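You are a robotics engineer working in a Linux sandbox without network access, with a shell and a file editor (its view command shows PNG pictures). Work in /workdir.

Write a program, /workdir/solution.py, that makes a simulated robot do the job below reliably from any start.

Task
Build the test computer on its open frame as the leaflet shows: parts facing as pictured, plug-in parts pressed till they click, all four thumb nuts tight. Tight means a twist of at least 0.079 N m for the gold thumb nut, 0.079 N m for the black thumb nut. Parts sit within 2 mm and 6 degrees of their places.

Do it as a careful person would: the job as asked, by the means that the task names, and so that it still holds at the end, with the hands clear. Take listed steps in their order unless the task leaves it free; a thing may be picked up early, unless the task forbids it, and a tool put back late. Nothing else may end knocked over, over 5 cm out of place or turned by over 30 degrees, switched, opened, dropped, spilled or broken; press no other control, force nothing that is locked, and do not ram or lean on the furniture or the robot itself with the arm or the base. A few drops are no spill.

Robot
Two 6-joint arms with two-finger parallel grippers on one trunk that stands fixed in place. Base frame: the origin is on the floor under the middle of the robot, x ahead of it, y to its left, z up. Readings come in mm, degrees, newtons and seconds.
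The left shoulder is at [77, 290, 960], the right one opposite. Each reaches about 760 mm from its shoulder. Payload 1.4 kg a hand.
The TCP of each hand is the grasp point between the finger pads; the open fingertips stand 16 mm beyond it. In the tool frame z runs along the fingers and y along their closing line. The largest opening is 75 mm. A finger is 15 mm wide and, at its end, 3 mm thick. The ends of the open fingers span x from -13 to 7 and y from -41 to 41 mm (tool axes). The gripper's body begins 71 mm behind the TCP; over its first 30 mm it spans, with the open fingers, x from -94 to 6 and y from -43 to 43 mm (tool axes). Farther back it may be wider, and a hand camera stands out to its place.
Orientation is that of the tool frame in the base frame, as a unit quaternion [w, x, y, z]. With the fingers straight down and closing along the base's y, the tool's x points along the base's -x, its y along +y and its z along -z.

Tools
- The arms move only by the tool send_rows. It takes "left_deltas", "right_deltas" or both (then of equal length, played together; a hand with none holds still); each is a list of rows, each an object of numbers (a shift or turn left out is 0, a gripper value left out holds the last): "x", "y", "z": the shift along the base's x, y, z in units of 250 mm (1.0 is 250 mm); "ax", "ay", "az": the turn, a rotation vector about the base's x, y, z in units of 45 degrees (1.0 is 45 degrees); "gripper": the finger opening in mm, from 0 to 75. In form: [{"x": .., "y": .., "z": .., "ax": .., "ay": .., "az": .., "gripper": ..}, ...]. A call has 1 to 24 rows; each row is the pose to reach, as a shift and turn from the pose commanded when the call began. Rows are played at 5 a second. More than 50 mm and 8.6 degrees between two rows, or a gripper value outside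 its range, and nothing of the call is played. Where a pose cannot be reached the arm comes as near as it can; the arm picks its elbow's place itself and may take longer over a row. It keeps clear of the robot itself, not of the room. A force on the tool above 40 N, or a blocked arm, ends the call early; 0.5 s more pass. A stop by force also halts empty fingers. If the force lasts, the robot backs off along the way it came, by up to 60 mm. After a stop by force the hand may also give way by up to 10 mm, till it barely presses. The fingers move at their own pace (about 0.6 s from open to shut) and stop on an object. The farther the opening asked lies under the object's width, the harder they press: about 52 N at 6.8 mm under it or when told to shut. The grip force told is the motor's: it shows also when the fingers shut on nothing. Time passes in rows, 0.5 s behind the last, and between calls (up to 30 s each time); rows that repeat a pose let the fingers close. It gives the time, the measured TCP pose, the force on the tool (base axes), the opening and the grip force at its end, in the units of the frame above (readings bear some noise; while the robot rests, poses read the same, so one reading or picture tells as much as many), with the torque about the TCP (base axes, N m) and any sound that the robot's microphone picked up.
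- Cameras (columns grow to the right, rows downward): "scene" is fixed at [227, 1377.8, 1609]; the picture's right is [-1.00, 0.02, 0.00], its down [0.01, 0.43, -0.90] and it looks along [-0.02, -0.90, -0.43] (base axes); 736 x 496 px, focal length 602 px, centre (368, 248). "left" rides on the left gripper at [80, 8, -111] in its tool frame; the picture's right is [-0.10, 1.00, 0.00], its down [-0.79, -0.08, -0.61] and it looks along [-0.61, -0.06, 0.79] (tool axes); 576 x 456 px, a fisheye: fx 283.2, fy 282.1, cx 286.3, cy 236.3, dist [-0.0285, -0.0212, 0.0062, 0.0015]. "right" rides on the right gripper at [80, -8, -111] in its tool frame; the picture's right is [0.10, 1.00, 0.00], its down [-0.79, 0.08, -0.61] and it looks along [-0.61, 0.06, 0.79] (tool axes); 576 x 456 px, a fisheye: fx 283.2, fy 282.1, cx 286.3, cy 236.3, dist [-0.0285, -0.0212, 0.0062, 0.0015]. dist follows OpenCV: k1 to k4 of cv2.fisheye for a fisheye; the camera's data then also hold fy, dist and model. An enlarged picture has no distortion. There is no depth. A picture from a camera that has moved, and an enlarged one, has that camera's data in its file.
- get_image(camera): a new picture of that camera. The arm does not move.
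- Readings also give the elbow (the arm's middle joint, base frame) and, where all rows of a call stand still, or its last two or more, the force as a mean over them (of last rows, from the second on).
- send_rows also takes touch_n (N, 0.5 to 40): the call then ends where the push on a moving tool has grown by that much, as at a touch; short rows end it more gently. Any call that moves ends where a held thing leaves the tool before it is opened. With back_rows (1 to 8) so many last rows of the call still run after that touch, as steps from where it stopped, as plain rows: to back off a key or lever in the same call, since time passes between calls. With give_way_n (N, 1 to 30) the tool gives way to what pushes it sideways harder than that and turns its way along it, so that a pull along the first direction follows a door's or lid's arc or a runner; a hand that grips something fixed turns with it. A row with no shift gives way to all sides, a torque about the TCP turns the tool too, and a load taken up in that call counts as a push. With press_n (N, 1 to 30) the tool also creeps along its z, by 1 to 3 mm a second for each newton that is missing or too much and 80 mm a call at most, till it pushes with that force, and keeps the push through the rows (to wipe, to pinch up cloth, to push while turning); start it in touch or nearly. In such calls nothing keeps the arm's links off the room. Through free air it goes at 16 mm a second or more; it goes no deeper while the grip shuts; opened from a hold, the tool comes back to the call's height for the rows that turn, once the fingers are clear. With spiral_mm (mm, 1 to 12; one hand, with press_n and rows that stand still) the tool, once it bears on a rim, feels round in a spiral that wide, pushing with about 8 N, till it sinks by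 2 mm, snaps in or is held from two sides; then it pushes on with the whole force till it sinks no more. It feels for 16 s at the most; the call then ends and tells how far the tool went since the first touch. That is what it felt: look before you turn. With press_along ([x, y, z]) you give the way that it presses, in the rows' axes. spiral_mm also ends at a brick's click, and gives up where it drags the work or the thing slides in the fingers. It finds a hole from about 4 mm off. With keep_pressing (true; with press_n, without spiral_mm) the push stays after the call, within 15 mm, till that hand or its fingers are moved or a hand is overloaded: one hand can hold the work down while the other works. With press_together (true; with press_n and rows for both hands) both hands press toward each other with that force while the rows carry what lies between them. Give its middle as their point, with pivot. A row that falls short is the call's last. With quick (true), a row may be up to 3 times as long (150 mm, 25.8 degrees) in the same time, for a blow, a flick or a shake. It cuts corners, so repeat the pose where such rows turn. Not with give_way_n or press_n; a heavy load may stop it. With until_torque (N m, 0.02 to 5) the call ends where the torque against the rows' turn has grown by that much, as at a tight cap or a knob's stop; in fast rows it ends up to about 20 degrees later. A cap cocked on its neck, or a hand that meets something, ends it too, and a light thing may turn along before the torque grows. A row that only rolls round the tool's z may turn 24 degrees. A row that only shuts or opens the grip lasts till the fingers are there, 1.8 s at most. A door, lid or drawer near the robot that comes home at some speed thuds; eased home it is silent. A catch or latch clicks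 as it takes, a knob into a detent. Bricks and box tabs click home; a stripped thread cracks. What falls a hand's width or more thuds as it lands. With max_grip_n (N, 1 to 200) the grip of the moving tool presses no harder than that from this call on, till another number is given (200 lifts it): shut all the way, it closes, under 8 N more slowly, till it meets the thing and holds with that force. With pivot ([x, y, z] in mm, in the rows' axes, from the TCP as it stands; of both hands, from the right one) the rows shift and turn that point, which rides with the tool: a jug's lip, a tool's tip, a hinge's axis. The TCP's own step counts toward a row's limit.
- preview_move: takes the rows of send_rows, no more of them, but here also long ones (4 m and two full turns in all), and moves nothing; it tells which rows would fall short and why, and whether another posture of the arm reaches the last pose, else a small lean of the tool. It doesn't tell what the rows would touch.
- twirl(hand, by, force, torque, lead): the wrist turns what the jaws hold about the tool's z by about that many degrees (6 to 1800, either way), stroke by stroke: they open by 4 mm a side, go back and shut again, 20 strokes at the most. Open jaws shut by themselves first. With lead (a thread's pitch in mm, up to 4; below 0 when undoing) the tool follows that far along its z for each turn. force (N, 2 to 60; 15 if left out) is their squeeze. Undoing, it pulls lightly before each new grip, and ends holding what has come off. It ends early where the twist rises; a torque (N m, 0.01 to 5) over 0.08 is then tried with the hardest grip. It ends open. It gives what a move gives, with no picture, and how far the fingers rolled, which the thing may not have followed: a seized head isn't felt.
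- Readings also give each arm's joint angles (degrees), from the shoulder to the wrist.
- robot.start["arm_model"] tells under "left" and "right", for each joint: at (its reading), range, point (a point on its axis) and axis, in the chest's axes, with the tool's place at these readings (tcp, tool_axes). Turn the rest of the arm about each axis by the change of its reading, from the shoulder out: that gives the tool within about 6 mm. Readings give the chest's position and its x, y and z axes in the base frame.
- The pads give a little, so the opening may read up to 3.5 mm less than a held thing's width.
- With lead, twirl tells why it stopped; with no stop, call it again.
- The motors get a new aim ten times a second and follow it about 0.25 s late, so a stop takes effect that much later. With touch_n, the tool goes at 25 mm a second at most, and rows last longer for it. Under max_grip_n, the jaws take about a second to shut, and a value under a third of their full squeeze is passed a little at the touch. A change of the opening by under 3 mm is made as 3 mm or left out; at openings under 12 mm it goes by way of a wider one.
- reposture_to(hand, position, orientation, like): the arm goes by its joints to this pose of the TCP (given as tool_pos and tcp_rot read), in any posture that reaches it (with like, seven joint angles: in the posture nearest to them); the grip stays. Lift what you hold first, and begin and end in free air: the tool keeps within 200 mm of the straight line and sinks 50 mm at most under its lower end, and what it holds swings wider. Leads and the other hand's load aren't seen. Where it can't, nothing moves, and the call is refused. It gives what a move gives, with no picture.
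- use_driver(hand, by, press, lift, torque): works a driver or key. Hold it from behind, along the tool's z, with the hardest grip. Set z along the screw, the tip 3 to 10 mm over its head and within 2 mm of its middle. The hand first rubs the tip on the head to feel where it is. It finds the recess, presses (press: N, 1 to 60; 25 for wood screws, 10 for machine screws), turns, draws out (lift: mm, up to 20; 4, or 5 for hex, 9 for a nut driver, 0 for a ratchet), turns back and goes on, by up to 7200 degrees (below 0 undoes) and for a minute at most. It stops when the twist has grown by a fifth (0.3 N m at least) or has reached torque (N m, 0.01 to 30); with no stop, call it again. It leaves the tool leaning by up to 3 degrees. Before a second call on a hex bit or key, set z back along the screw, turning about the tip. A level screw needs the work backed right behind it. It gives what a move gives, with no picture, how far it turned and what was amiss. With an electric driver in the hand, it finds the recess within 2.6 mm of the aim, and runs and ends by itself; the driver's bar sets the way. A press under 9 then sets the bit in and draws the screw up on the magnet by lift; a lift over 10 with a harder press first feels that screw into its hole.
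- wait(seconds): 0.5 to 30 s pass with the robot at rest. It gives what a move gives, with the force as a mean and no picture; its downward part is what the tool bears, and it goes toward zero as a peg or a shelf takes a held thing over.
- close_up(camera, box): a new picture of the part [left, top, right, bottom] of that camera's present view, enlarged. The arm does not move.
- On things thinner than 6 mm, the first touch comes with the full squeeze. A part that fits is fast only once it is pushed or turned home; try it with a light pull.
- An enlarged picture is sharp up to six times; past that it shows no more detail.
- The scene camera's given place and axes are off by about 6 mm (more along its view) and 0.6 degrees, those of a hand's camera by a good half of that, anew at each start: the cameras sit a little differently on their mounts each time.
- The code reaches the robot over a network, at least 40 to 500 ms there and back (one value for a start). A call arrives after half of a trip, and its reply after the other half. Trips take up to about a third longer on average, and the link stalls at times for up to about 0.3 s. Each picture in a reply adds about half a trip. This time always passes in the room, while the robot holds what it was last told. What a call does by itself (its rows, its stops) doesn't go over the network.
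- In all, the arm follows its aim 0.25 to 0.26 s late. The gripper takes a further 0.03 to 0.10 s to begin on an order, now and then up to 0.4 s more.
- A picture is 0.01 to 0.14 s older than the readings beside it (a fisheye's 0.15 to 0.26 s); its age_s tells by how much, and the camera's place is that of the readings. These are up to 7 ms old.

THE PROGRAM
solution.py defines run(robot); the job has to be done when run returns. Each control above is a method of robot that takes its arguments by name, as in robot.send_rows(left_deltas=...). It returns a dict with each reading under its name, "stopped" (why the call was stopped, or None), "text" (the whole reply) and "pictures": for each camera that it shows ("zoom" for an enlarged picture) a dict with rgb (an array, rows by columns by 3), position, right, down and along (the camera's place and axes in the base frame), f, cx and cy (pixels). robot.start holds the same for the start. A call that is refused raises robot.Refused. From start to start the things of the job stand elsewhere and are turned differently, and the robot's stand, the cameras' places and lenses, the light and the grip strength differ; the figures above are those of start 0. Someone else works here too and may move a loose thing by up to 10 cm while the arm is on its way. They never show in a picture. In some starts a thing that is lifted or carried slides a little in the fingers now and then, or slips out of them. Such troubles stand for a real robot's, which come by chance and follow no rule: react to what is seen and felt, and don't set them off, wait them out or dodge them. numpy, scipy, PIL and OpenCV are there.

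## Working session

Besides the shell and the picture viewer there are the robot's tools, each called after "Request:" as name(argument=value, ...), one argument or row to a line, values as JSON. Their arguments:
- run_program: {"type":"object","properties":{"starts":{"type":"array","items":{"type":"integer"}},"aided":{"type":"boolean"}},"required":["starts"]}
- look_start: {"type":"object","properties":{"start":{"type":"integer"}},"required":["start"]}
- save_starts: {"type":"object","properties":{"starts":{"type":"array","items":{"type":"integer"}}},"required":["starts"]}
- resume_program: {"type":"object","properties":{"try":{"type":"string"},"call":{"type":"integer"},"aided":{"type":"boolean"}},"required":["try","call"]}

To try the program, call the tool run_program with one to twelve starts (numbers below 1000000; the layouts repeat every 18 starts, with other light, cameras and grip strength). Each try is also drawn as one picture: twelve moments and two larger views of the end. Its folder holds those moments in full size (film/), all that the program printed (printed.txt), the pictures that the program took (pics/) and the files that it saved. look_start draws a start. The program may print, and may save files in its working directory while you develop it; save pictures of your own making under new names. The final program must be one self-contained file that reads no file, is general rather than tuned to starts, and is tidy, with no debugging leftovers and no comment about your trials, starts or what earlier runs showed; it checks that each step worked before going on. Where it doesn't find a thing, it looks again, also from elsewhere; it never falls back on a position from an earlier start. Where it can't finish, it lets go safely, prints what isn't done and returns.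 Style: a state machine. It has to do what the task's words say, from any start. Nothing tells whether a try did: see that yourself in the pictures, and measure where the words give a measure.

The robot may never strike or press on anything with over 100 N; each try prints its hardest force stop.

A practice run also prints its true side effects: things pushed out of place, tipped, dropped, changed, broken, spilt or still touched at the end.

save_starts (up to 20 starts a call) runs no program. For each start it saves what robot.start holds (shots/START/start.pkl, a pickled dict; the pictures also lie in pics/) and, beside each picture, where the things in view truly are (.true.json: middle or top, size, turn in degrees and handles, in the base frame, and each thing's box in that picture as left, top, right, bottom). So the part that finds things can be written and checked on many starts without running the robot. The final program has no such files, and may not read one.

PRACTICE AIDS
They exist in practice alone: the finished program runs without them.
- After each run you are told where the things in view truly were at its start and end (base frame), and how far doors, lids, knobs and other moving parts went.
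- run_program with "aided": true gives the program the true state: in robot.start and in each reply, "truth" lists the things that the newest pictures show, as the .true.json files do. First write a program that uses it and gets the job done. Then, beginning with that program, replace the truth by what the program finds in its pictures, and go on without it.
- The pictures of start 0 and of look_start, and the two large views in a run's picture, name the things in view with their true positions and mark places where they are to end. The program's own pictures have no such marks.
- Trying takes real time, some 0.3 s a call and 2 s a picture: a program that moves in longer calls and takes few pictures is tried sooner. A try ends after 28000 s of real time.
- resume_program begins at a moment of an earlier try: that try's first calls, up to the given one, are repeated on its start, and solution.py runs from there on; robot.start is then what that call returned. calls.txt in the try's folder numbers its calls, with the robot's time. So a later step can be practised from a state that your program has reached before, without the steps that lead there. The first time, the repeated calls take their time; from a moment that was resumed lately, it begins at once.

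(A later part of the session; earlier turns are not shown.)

View /tmp/a.png

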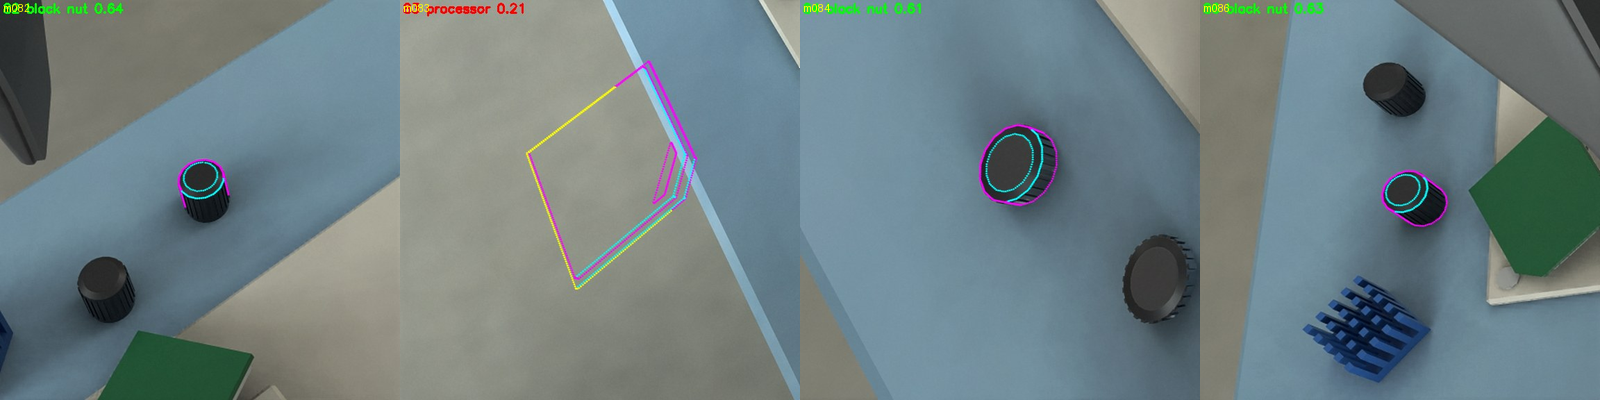

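```bash
cd /workdir
grep -l "left the tool\|slipped" runs/*/printed.txt | while read f; do echo $f $(grep -c "^   #.*left the tool" $f) $(grep -c "^gripped" $f); done; for f in runs/04[0-9]*/printed.txt runs/03[5-9]*/printed.txt; do echo -n "$(echo $f | cut -d/ -f2):$(grep -c '^gripped' $f):$(grep -c 'meas.*\* .* ok' $f) "; done; echo; sed -n 225,490p src/c_vision.py
```

```text
runs/039_start10/printed.txt 1 1
runs/043_start11/printed.txt 1 15
runs/045_start22/printed.txt 1 17
runs/049_start23/printed.txt 2 23
runs/049_start24/printed.txt 5 22
040_start7:2:0 041_start10:10:0 042_start11:4:0 042_start13:0:0 043_start11:15:0 043_start4:24:0 044_start7:0:0 045_start22:17:7 045_start33:23:4 046_start0:0:0 047_start18:9:0 047_start24:10:5 048_start24:0:0 049_start23:23:0 049_start24:22:3 035_start10:1:0 036_start10:1:0 037_start10:3:0 038_start10:1:0 039_start10:1:0 039_start7:11:0 
        sigma = max(0.7, round(sigma * 2) / 2)
        if sigma not in self.blurs:
            self.blurs[sigma] = cv2.GaussianBlur(self.rgb, (0, 0), sigma)
        return self.blurs[sigma]


# -------------------------------------------------------------- model fitting

def shaded(colour, normal):
    return colour * np.maximum(0.62 + 0.38 * normal[:, 2:], 0.45)


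def points_along(ends, step):
    """Evenly spaced points on a set of edges, with the index of the edge for each."""
    lengths = np.linalg.norm(ends[:, 1] - ends[:, 0], axis=1)
    totals = np.cumsum(lengths)
    marks = np.arange(step / 2, lengths.sum(), step)
    edge = np.minimum(np.searchsorted(totals, marks), len(totals) - 1)
    share = 1 - (totals[edge] - marks) / lengths[edge]
    return ends[edge, 0] + (ends[edge, 1] - ends[edge, 0]) * share[:, None], edge


class Outline:
    """Points on those edges of a shape that a view should show, with the colours on either side."""

    def __init__(self, view, shape, frame, others=(), most=500):
        origin = view.eye[:3, 3]
        facing = shape.normals @ apply(inverse(frame), origin) > shape.offsets
        front = facing[shape.faces]
        ends = shape.edges[np.where(shape.soft, front[:, 0] != front[:, 1], front.any(1))]
        step = np.linalg.norm(ends[:, 1] - ends[:, 0], axis=1).sum() / 1500 + 0.01
        points = apply(frame, points_along(ends, step)[0])
        points = points[view.shows(view.project(points))]
        self.grain = view.grain(np.median(points, axis=0)) if len(points) else 1e3
        local, edge = points_along(ends, max(3.0 * self.grain, step * len(points) / (3 * most)))
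        keep = view.shows(view.project(apply(frame, local)))
        edge, local = edge[keep], local[keep]
        along = unit(ends[edge, 1] - ends[edge, 0])
        points = apply(frame, local)
        reach = np.linalg.norm(points - origin, axis=1)
        across = np.cross(unit(points - origin), along @ frame[:3, :3].T)
        usable = np.linalg.norm(across, axis=1) > 0.2
        across = unit(across)
        sides = np.vstack([points + across * k for k in (-0.03, 0.03, -1.5 * self.grain, 1.5 * self.grain)])
        depth, colour, normal, which = (a.reshape(4, len(points), *a.shape[1:]) for a in
                                        cast([(shape, frame), *others], origin, unit(sides - origin), 3.0))
        usable &= (np.abs(depth[:2].min(0) - reach) < 0.6) & (which[:2] == 0).any(0)
        usable &= ~((which[2:] != 0) & (depth[2:] < reach - 3)).any(0)
        usable &= ~(np.isnan(colour[2:, :, 0]) & (which[2:] == 0)).any(0)
        same = (colour[2] == colour[3]).all(1)
        usable &= ~((colour[0] == colour[1]).all(1) & ((normal[0] * normal[1]).sum(1) > 0.85))
        usable &= ~(same & ((normal[2] * normal[3]).sum(1) > 0.85))
        self.points, self.along, self.across = local[usable], along[usable], across[usable] @ frame[:3, :3]
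        self.before, self.after = shaded(colour[2], normal[2])[usable], shaded(colour[3], normal[3])[usable]
        change = np.nan_to_num(self.after - self.before)
        self.signed = (np.linalg.norm(change, axis=1) > 45) & ~same[usable]
        self.toward = unit(change)
        self.weight = np.where(self.signed, 1.0, np.where(same[usable], 0.35, 0.7))
        self.model_error = np.bincount(edge[usable])[edge[usable]] * (0.2 / self.grain) ** 2
        self.view, self.frame = view, frame

    def in_picture(self):
        """Pixel, direction along the edge and direction across it for each point."""
        points, axes = apply(self.frame, self.points), self.frame[:3, :3]
        pixels = self.view.project(points)
        along = unit(self.view.project(points + 0.1 * self.along @ axes.T) - pixels)
        across = along[:, ::-1] * (1, -1)
        side = self.view.project(points + 0.1 * self.across @ axes.T) - pixels
        return pixels, along, across * np.sign((across * side).sum(1))[:, None]

    def slopes(self, middle):
        """Pixels that each point moves across its edge for a twist about a middle."""
        points = apply(self.frame, self.points)
        pixels, _, across = self.in_picture()
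        slope = np.stack([((self.view.project(points + 0.1 * e) - pixels) * across).sum(1) * 10 for e in np.eye(3)], 1)
        return np.hstack([slope, np.radians(np.cross(points - middle, slope))])

    def strength(self, before, after):
        """How much colours on the two sides of each point look like its edge, from 0 to 1."""
        change = after - before
        size = np.linalg.norm(change, axis=-1)
        size = np.where(self.signed, np.maximum((change * self.toward).sum(-1), 0), size)
        return size / (size + 8.0 + 0.1 * (before + after).mean(-1))

    def profiles(self, offsets, sigma):
        """Edge evidence at the given pixel offsets across each point's edge."""
        pixels, along, across = self.in_picture()
        image = self.view.blurred(sigma)
        pitch = offsets[1] - offsets[0]
        near, far = max(1, round(sigma / pitch)), max(2, round(2.2 * sigma / pitch))
        stretch = offsets[0] + pitch * np.arange(-far, len(offsets) + far)
        spots = pixels + stretch[:, None, None] * across
        line = sum(sample(image, spots + k * sigma * along) for k in (-1.5, 0, 1.5)) / 3
        count = len(offsets)
        score = self.strength(line[far - near:far - near + count], line[far + near:far + near + count])
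        score = score ** 2 * (0.3 + 0.7 * np.sqrt(likeness(line[:count], self.before) *
                                                 likeness(line[2 * far:], self.after)))
        return (score * self.view.shows(spots[far:far + count])).T

    def rate(self, frames, blur):
        """Edge evidence for poses near the outline's own. blur: in millimetres."""
        if len(self.points) < 4:
            return np.zeros(len(frames))
        sigma = min(max(0.8, blur / self.grain), 10.0)
        image = self.view.blurred(sigma)
        across = self.in_picture()[2] * 1.3 * sigma
        pixels = self.view.project(placed(frames, self.points))
        before, after = sample(image, pixels - across), sample(image, pixels + across)
        value = self.strength(before, after) * (0.15 + 0.85 * np.sqrt(
            likeness(before, self.before) * likeness(after, self.after)))
        return value * self.view.shows(pixels) @ self.weight / (self.weight.sum() + 3)


class Pattern:
    """Points on a shape and round it, with the colours that a view should show there."""

    def __init__(self, view, shape, frame, others=(), across=18):
        origin = view.eye[:3, 3]
        pixels = view.project(apply(frame, np.vstack([shape.corners, shape.edges.mean(1)])))
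        margin = 0.1 * np.ptp(pixels, axis=0).max() + 1
        low, high = np.maximum(pixels.min(0) - margin, 0), np.minimum(pixels.max(0) + margin, view.size)
        step = math.sqrt(np.prod(np.maximum(high - low, 1))) / across
        grid = np.stack(np.meshgrid(*(np.arange(a, max(b, a + 1), step) for a, b in zip(low, high))), -1)
        rays = view.rays(grid.reshape(-1, 2))
        depth, colour, normal, which = cast([(shape, frame), *others], origin, rays, 3.0)
        own = which == 0
        near = cv2.dilate(own.reshape(grid.shape[:2]).astype(np.uint8), np.ones((5, 5))).ravel() > 0
        distance = norm(apply(frame, shape.middle) - origin)
        keep = near & ~np.isnan(colour[:, 0]) & view.shows(grid.reshape(-1, 2))
        keep &= own | (depth > distance - shape.radius)
        depth = np.where(own, depth, np.minimum(depth, distance + shape.radius))
        self.points = apply(inverse(frame), origin + rays[keep] * depth[keep, None])
        self.colours, self.own = shaded(colour, normal)[keep], own[keep]
        _, kind, counts = np.unique(np.c_[colour, own][keep], axis=0, return_inverse=True, return_counts=True)
        self.weight = 1 / np.sqrt(counts[kind.ravel()] + 6.0)
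        self.view = view

    def rate(self, frames):
        """Agreement of the colours for poses near the pattern's own, from 0 to 1."""
        if self.own.sum() < 4:
            return np.zeros(len(frames))
        pixels = self.view.project(placed(frames, self.points))
        value = likeness(sample(self.view.blurred(0.7), pixels), self.colours)
        value = np.where(self.view.shows(pixels), value, 0.3)
        inner, outer = self.weight * self.own, self.weight * ~self.own
        return value @ inner / inner.sum() * np.sqrt((value @ outer + 0.3) / (outer.sum() + 0.4))


def peaks(scores, offsets):
    """Keeps only the local maxima of each profile, at their exact offsets."""
    left, centre, right = scores[:, :-2], scores[:, 1:-1], scores[:, 2:]
    top = (centre > left) & (centre >= right)
    exact = 0.5 * (left - right) / np.minimum(left - 2 * centre + right, -1e-9)
    return centre * top, offsets[1:-1] + np.clip(exact, -0.5, 0.5) * (offsets[1] - offsets[0])


class Match:
    """The pose of a shape in some views, found from a guess and its covariance (twists about the shape's middle)."""

    def __init__(self, views, shape, guess, covariance, others=(), most=400):
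        self.views, self.shape, self.guess, self.others, self.most = views, shape, guess, others, most
        self.middle = apply(guess, shape.middle)
        self.prior = self.covariance = covariance
        self.twist, self.support, self.count, self.slopes = np.zeros(6), 0.0, 0, np.zeros((1, 6))

    @property
    def frame(self):
        return twisted(self.guess, self.middle, self.twist)

    @property
    def surprise(self):
        return math.sqrt(self.twist @ np.linalg.solve(self.prior, self.twist))

    @property
    def doubt(self):
        """How far from the guess its edges may be, in millimetres."""
        return math.sqrt(np.mean((self.slopes @ self.prior * self.slopes).sum(1)))

    @property
    def moved(self):
        """How far from the guess its edges are, in millimetres."""
        return math.sqrt(np.mean((self.slopes @ self.twist) ** 2))

    def outlines(self, most):
        found = [Outline(view, self.shape, self.frame, self.others, most) for view in self.views]
        return [outline for outline in found if len(outline.points) >= 4]

    def colouring(self):
        """How well the colours agree at the fitted pose."""
        patterns = [Pattern(view, self.shape, self.frame, self.others) for view in self.views]
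        seen = [pattern.own.sum() * 1.0 for pattern in patterns]
        return sum(p.rate(self.frame[None])[0] * n for p, n in zip(patterns, seen)) / (sum(seen) + 1)

    def solve(self):
        """Searches as widely as the covariance asks for, then draws the shape onto the edges."""
        outlines = self.outlines(120)
        if not outlines:
            return self
        self.slopes = np.vstack([outline.slopes(self.middle) * outline.grain for outline in outlines])
        if self.doubt < 0.8:
            return self.refine(3.0 * self.doubt)
        trials = []
        for twist in self.search(outlines, self.slopes, self.doubt):
            trial = copy.copy(self)
            trial.twist = twist
            trials.append(trial.refine(max(1.8, 0.15 * self.doubt)))
        return max(trials, key=lambda trial: trial.support - 0.004 * trial.surprise ** 2)

    def search(self, outlines, slopes, doubt):
        """Promising twists, by drawing ever closer samples round the best ones."""
        random = np.random.default_rng(0)
        root = np.linalg.cholesky(self.prior)
        sizes, ways = np.linalg.eigh(root.T @ slopes.T @ slopes @ root / len(slopes))
        root, sizes = root @ ways, np.sqrt(np.maximum(sizes, 1e-6))
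        across = int(np.clip(self.shape.radius / 8, 18, 50))
        patterns = [Pattern(outline.view, self.shape, self.guess, self.others, across) for outline in outlines]
        best, width = np.zeros((1, 6)), 1.3 * doubt
        finest = max(0.5, min(outline.grain for outline in outlines))
        while True:
            steps = random.normal(size=(400, 6)) * np.minimum(width / sizes, 1.3 / len(best) ** 0.3)
            draws = np.vstack([best, best[random.integers(len(best), size=400)] + steps * random.uniform(0.3, 1, (400, 1))])
            frames = twisted(self.guess, self.middle, draws @ root.T)
            scores = sum(outline.rate(frames, 0.2 * width) for outline in outlines)
            scores += sum(pattern.rate(frames) for pattern in patterns) * min(width / finest / 3, 2.0)
            scores = scores / len(outlines) - 0.002 * (draws ** 2).sum(1)
            order = np.argsort(-scores)
            best = draws[spaced(draws * sizes, order, 0.35 * width, 8)]
            width *= 0.8 if doubt > 8 else 0.55
            if width < finest:
                close = order[scores[order] > 0.88 * scores.max()]
                return draws[spaced(draws * sizes, close if len(close) else order, 2 * finest, 2)] @ root.T

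    def refine(self, reach):
        """Draws the shape onto the edges that lie within a reach in millimetres."""
        prior = np.linalg.inv(self.prior)
        while True:
            outlines = self.outlines(self.most)
            if not outlines:
                self.support, self.count, self.covariance = 0.0, 0, self.prior
                return self
            lines = []
            for outline in outlines:
                wide = max(reach / outline.grain, 3.0)
                offsets = np.linspace(-wide - 1, wide + 1, int(min(4 * wide, 40)) // 2 * 2 + 5)
                scores = outline.profiles(offsets, max(0.8, min(wide / 6, 0.5 / outline.grain)))
                lines.append((outline.slopes(self.middle + self.twist[:3]), *peaks(scores, offsets), outline, wide))
            step = np.zeros(6)
            for narrow in (0.6, 0.6, 0.45, 0.45, 0.3, 0.3, 0.25):
                information, pull, found, total = prior.copy(), -prior @ self.twist, 0.0, 0.0
                for rows, scores, places, outline, wide in lines:
                    weight, width = outline.weight, max(narrow * wide, 0.9)
                    chance = scores * np.exp(-0.5 * ((places - (rows @ step)[:, None]) / width) ** 2)
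                    mass = chance.sum(1)
                    target = (chance * places).sum(1) / (mass + 1e-12)
                    trust = weight * mass / (mass + 0.05)
                    scale = trust / (max(1.0, weight.sum() / 40.0) * (0.7 * width) ** 2 + outline.model_error)
                    information += (rows.T * scale) @ rows
                    pull += rows.T @ (scale * target)
                    found, total = found + trust.sum(), total + weight.sum()
                step = np.linalg.solve(information, pull)
            self.twist = self.twist + step
            self.support, self.count, self.covariance = found / total, int(total), np.linalg.inv(information)
            finest = 3.0 * min(outline.grain for outline in outlines)
            if reach <= finest:
                return self
            reach = max(reach / 2.2, 0.9 * finest)
```

```bash
cd /workdir && ls && wc -l src/*.py
```

```text
dev
dump.py
lib.py
m.py
mk.py
old
p.sh
pics
runs
shots
sims.sh
solution.py
src
start0
tab.py
   146 src/a_geom.py
    68 src/b_kin.py
   490 src/c_vision.py
   211 src/d_models.py
   104 src/d_parts.py
   178 src/e_world.py
   215 src/f_arm.py
   299 src/g_sight.py
   518 src/h_plan.py
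   214 src/h_slide.py
   655 src/i_skills.py
   199 src/j_job.py
  3297 total
```

```bash
cd /workdir && cat src/j_job.py
```

```text
# ------------------------------------------------------------------- the job

class Job:
    """The build as a state machine. Each state is a method that gives the name of the next one."""

    PATIENCE = 12

    def __init__(self, robot):
        self.robot, self.scene = robot, Scene(robot)
        self.skills = Skills(self.scene)
        self.planner, self.arms = self.skills.planner, self.scene.arms
        self.steps = seats(self.scene.computer)
        self.goal = self.thing = self.move = self.hand = self.berth = self.failed = None
        self.pulls, self.lookouts, self.coaxings, self.start_afresh = 8, -1, 0, False
        self.state, self.troubles, self.searches, self.shunned = "survey", 0, 0, []

    def advance(self):
        try:
            self.state = getattr(self, self.state)()
        except (Trouble, self.robot.Refused) as trouble:
            print(f"Trouble in '{self.state}': {trouble}")
            self.troubles, self.failed = self.troubles + 1, self.state
            self.state = "recover" if self.troubles < self.PATIENCE else "finish"

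    def survey(self):
        for arm in self.arms:
            self.skills.park(arm)
        for arm, outlook in itertools.product(self.arms, OUTLOOKS):
            self.skills.look_from(arm, outlook, first=True)
        return "choose"

    def choose(self):
        """Takes up the next step of the leaflet, once the frame stands within easy reach."""
        if not self.steps:
            return "finish"
        self.goal = self.steps[0]
        if self.scene.computer.local is None or (self.searches < 3 and self.strays()):
            return "search"
        if self.lookouts < 2 * len(NOOKS) - 1 and len(self.scene.placed()) < len(self.scene.things):
            return "search"
        if self.start_afresh and any(arm.load for arm in self.arms):
            self.goal = Aside(None)
            return self.decide([])
        self.start_afresh = False
        if self.pulls:
            return "arrange"
        if self.goal.started:
            return "tighten"
        things = [thing for thing in self.scene.named(self.goal.name) if thing.local is not None]
        return self.decide(things) if things else "search"

    def strays(self):
        """Where things were last that have since gone missing."""
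        return [thing.last for thing in self.scene.things if thing.local is None and thing.last is not None]

    def decide(self, things):
        """Plans for the one of some things that is easiest to bring to the goal."""
        held = [arm.load for arm in self.arms if arm.load is not None]
        moves = [(self.planner.plan(thing, self.goal, self.shunned), thing) for thing in held or things]
        self.move, self.thing = min(moves, key=lambda entry: entry[0].cost if entry[0] else np.inf)
        trace("choose", self.thing.name, *((self.move.action, self.move.arm.side, self.move.cost, self.move.opening, (self.move.place @ self.move.grasp)[:3, 2], self.move.place[:3, 3]) if self.move else ()))
        return self.move.action if self.move else "coax"

    def arrange(self):
        """Clears the way for the frame and plans the next pull at it."""
        computer = self.scene.computer
        self.berth = self.planner.berth() if self.berth is None else self.berth
        lane = self.planner.lane(self.berth, 22.0)
        things = [thing for thing in self.scene.placed() if thing is not computer and self.scene.is_loose(thing)
                  and lane.distance(apply(thing.pose, thing.shape.corners)).min() <= (-22.0 if thing.shape.radius > 40 else 0.0)]
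        if self.planner.remoteness(computer.pose, self.berth) > (25.0 if self.berth[0, 3] < 460 else 12.0) or any(arm.load for arm in self.arms):
            if things and self.troubles < 3 or any(arm.load for arm in self.arms):
                self.goal = Aside(Relief([(lane, pose()), *self.planner.reserved()]))
                return self.decide(things)
            self.move = self.planner.pull(self.berth)
            trace("pull", gap(computer.pose, self.berth), *((self.move.arm.side, self.move.shift, self.move.grasp[:3, 3]) if self.move else ()))
            if self.move is not None:
                self.pulls -= 1
                return "draw"
        self.pulls = 0
        return "choose"

    def draw(self):
        self.skills.draw(self.move)
        return "choose"

    def search(self):
        """Looks round for what is missing: first where a thing was last, then from another place each time."""
        self.searches += 1
        if self.searches > 44:
            raise Trouble(f"no {self.goal.name} is to be seen")
        if self.strays() and self.searches % 12 in (1, 2):
            self.skills.look_over(self.strays()[0], (0, 50, -50)[self.searches % 3])
        else:
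            self.lookouts += 1
            rounds, k = divmod(self.lookouts // 2, len(NOOKS + OUTLOOKS))
            (x, y, z), yaw, pitch = (NOOKS + OUTLOOKS)[k]
            self.skills.look_from(self.arms[self.lookouts % 2], ((x, y - 25 * (rounds % 3), z), yaw + 15 * (rounds % 3), pitch))
        return "choose"

    def coax(self):
        """Plans for a thing that no grasp fits."""
        self.coaxings += 1
        self.move = Coaxer(self.planner).plan(self.thing) if self.thing.hand is None and self.coaxings < 25 else None
        if self.move is None:
            raise Trouble(f"the {self.thing.name} cannot be got hold of")
        trace("coax", self.thing.name, self.move.action, self.move.arm.side, self.move.cost, self.move.opening, self.move.shift, self.move.place[:3, 3])
        return self.move.action

    def drag(self):
        self.skills.drag(self.move, self.thing)
        return "choose"

    def shove(self):
        self.skills.shove(self.move, self.thing)
        return "choose"

    def tip_up(self):
        self.skills.tip_up(self.move, self.thing)
        return "choose"

    def pick(self):
        self.skills.pick(self.move, self.thing)
        return "choose"

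    def put_down(self):
        self.skills.put_down(self.move)
        return "choose"

    def hand_over(self):
        self.skills.hand_over(self.move, self.thing)
        return "choose"

    def deliver(self):
        if isinstance(self.goal, Aside):
            return "put_down"
        self.goal.local, self.hand = inverse(self.scene.computer.pose) @ self.move.place, self.move.arm
        if self.goal.screwed:
            self.skills.fasten(self.move, self.goal)
            return "tighten"
        self.goal.presses = 0
        self.skills.fit(self.move, self.goal)
        return "check"

    def tighten(self):
        self.hand = self.skills.tighten(self.thing, self.goal)
        return "check"

    def check(self):
        """A part is done when it is seen in its place and, if it is to, has clicked or got tight."""
        seat = self.goal
        across, height = self.skills.inspect(self.hand, self.thing, seat)
        in_socket = across < 3.0 and height < seat.rim + 1.0
        if seat.plugged and in_socket and (not seat.fast and seat.presses < 3 or height > 2.2 and seat.presses < 1):
            return "press"
        if not seat.fast and (across > 2.0 or height > 2.0):
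            if across == np.inf:
                self.thing.forget()
            raise Trouble(f"the {self.thing.name} does not sit right")
        if seat.plugged and not seat.fast:
            print(f"Not sure: the {seat.name} is down in its socket, but no click was heard")
        self.skills.join(self.thing, seat)
        self.steps.pop(0)
        self.troubles, self.searches, self.coaxings, self.shunned = 0, 0, 0, []
        return "choose"

    def press(self):
        self.hand = self.skills.press(self.thing, self.goal)
        self.goal.presses += 1
        return "check"

    def recover(self):
        """Gets the hands clear and has the next try go another way."""
        if self.move is not None and self.failed in ("pick", "hand_over", "draw"):
            self.shunned.append((self.move.arm, self.move.grasp))
        for arm in self.arms:
            self.skills.get_clear(arm)
        self.start_afresh = self.troubles % 2 == 0
        return "choose"

    def finish(self):
        """Leaves the hands empty and clear of everything."""
        for arm in sorted(self.arms, key=lambda arm: arm.load is None):
            with contextlib.suppress(Trouble, self.robot.Refused):
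                if self.steps:
                    self.skills.get_clear(arm)
                if arm.load is not None:
                    self.skills.lay_down(arm)
                self.skills.park(arm)
        for step in self.steps:
            print(f"Not done: the {step.name}")


def run(robot):
    job = Job(robot)
    while job.state is not None:
        job.advance()
```

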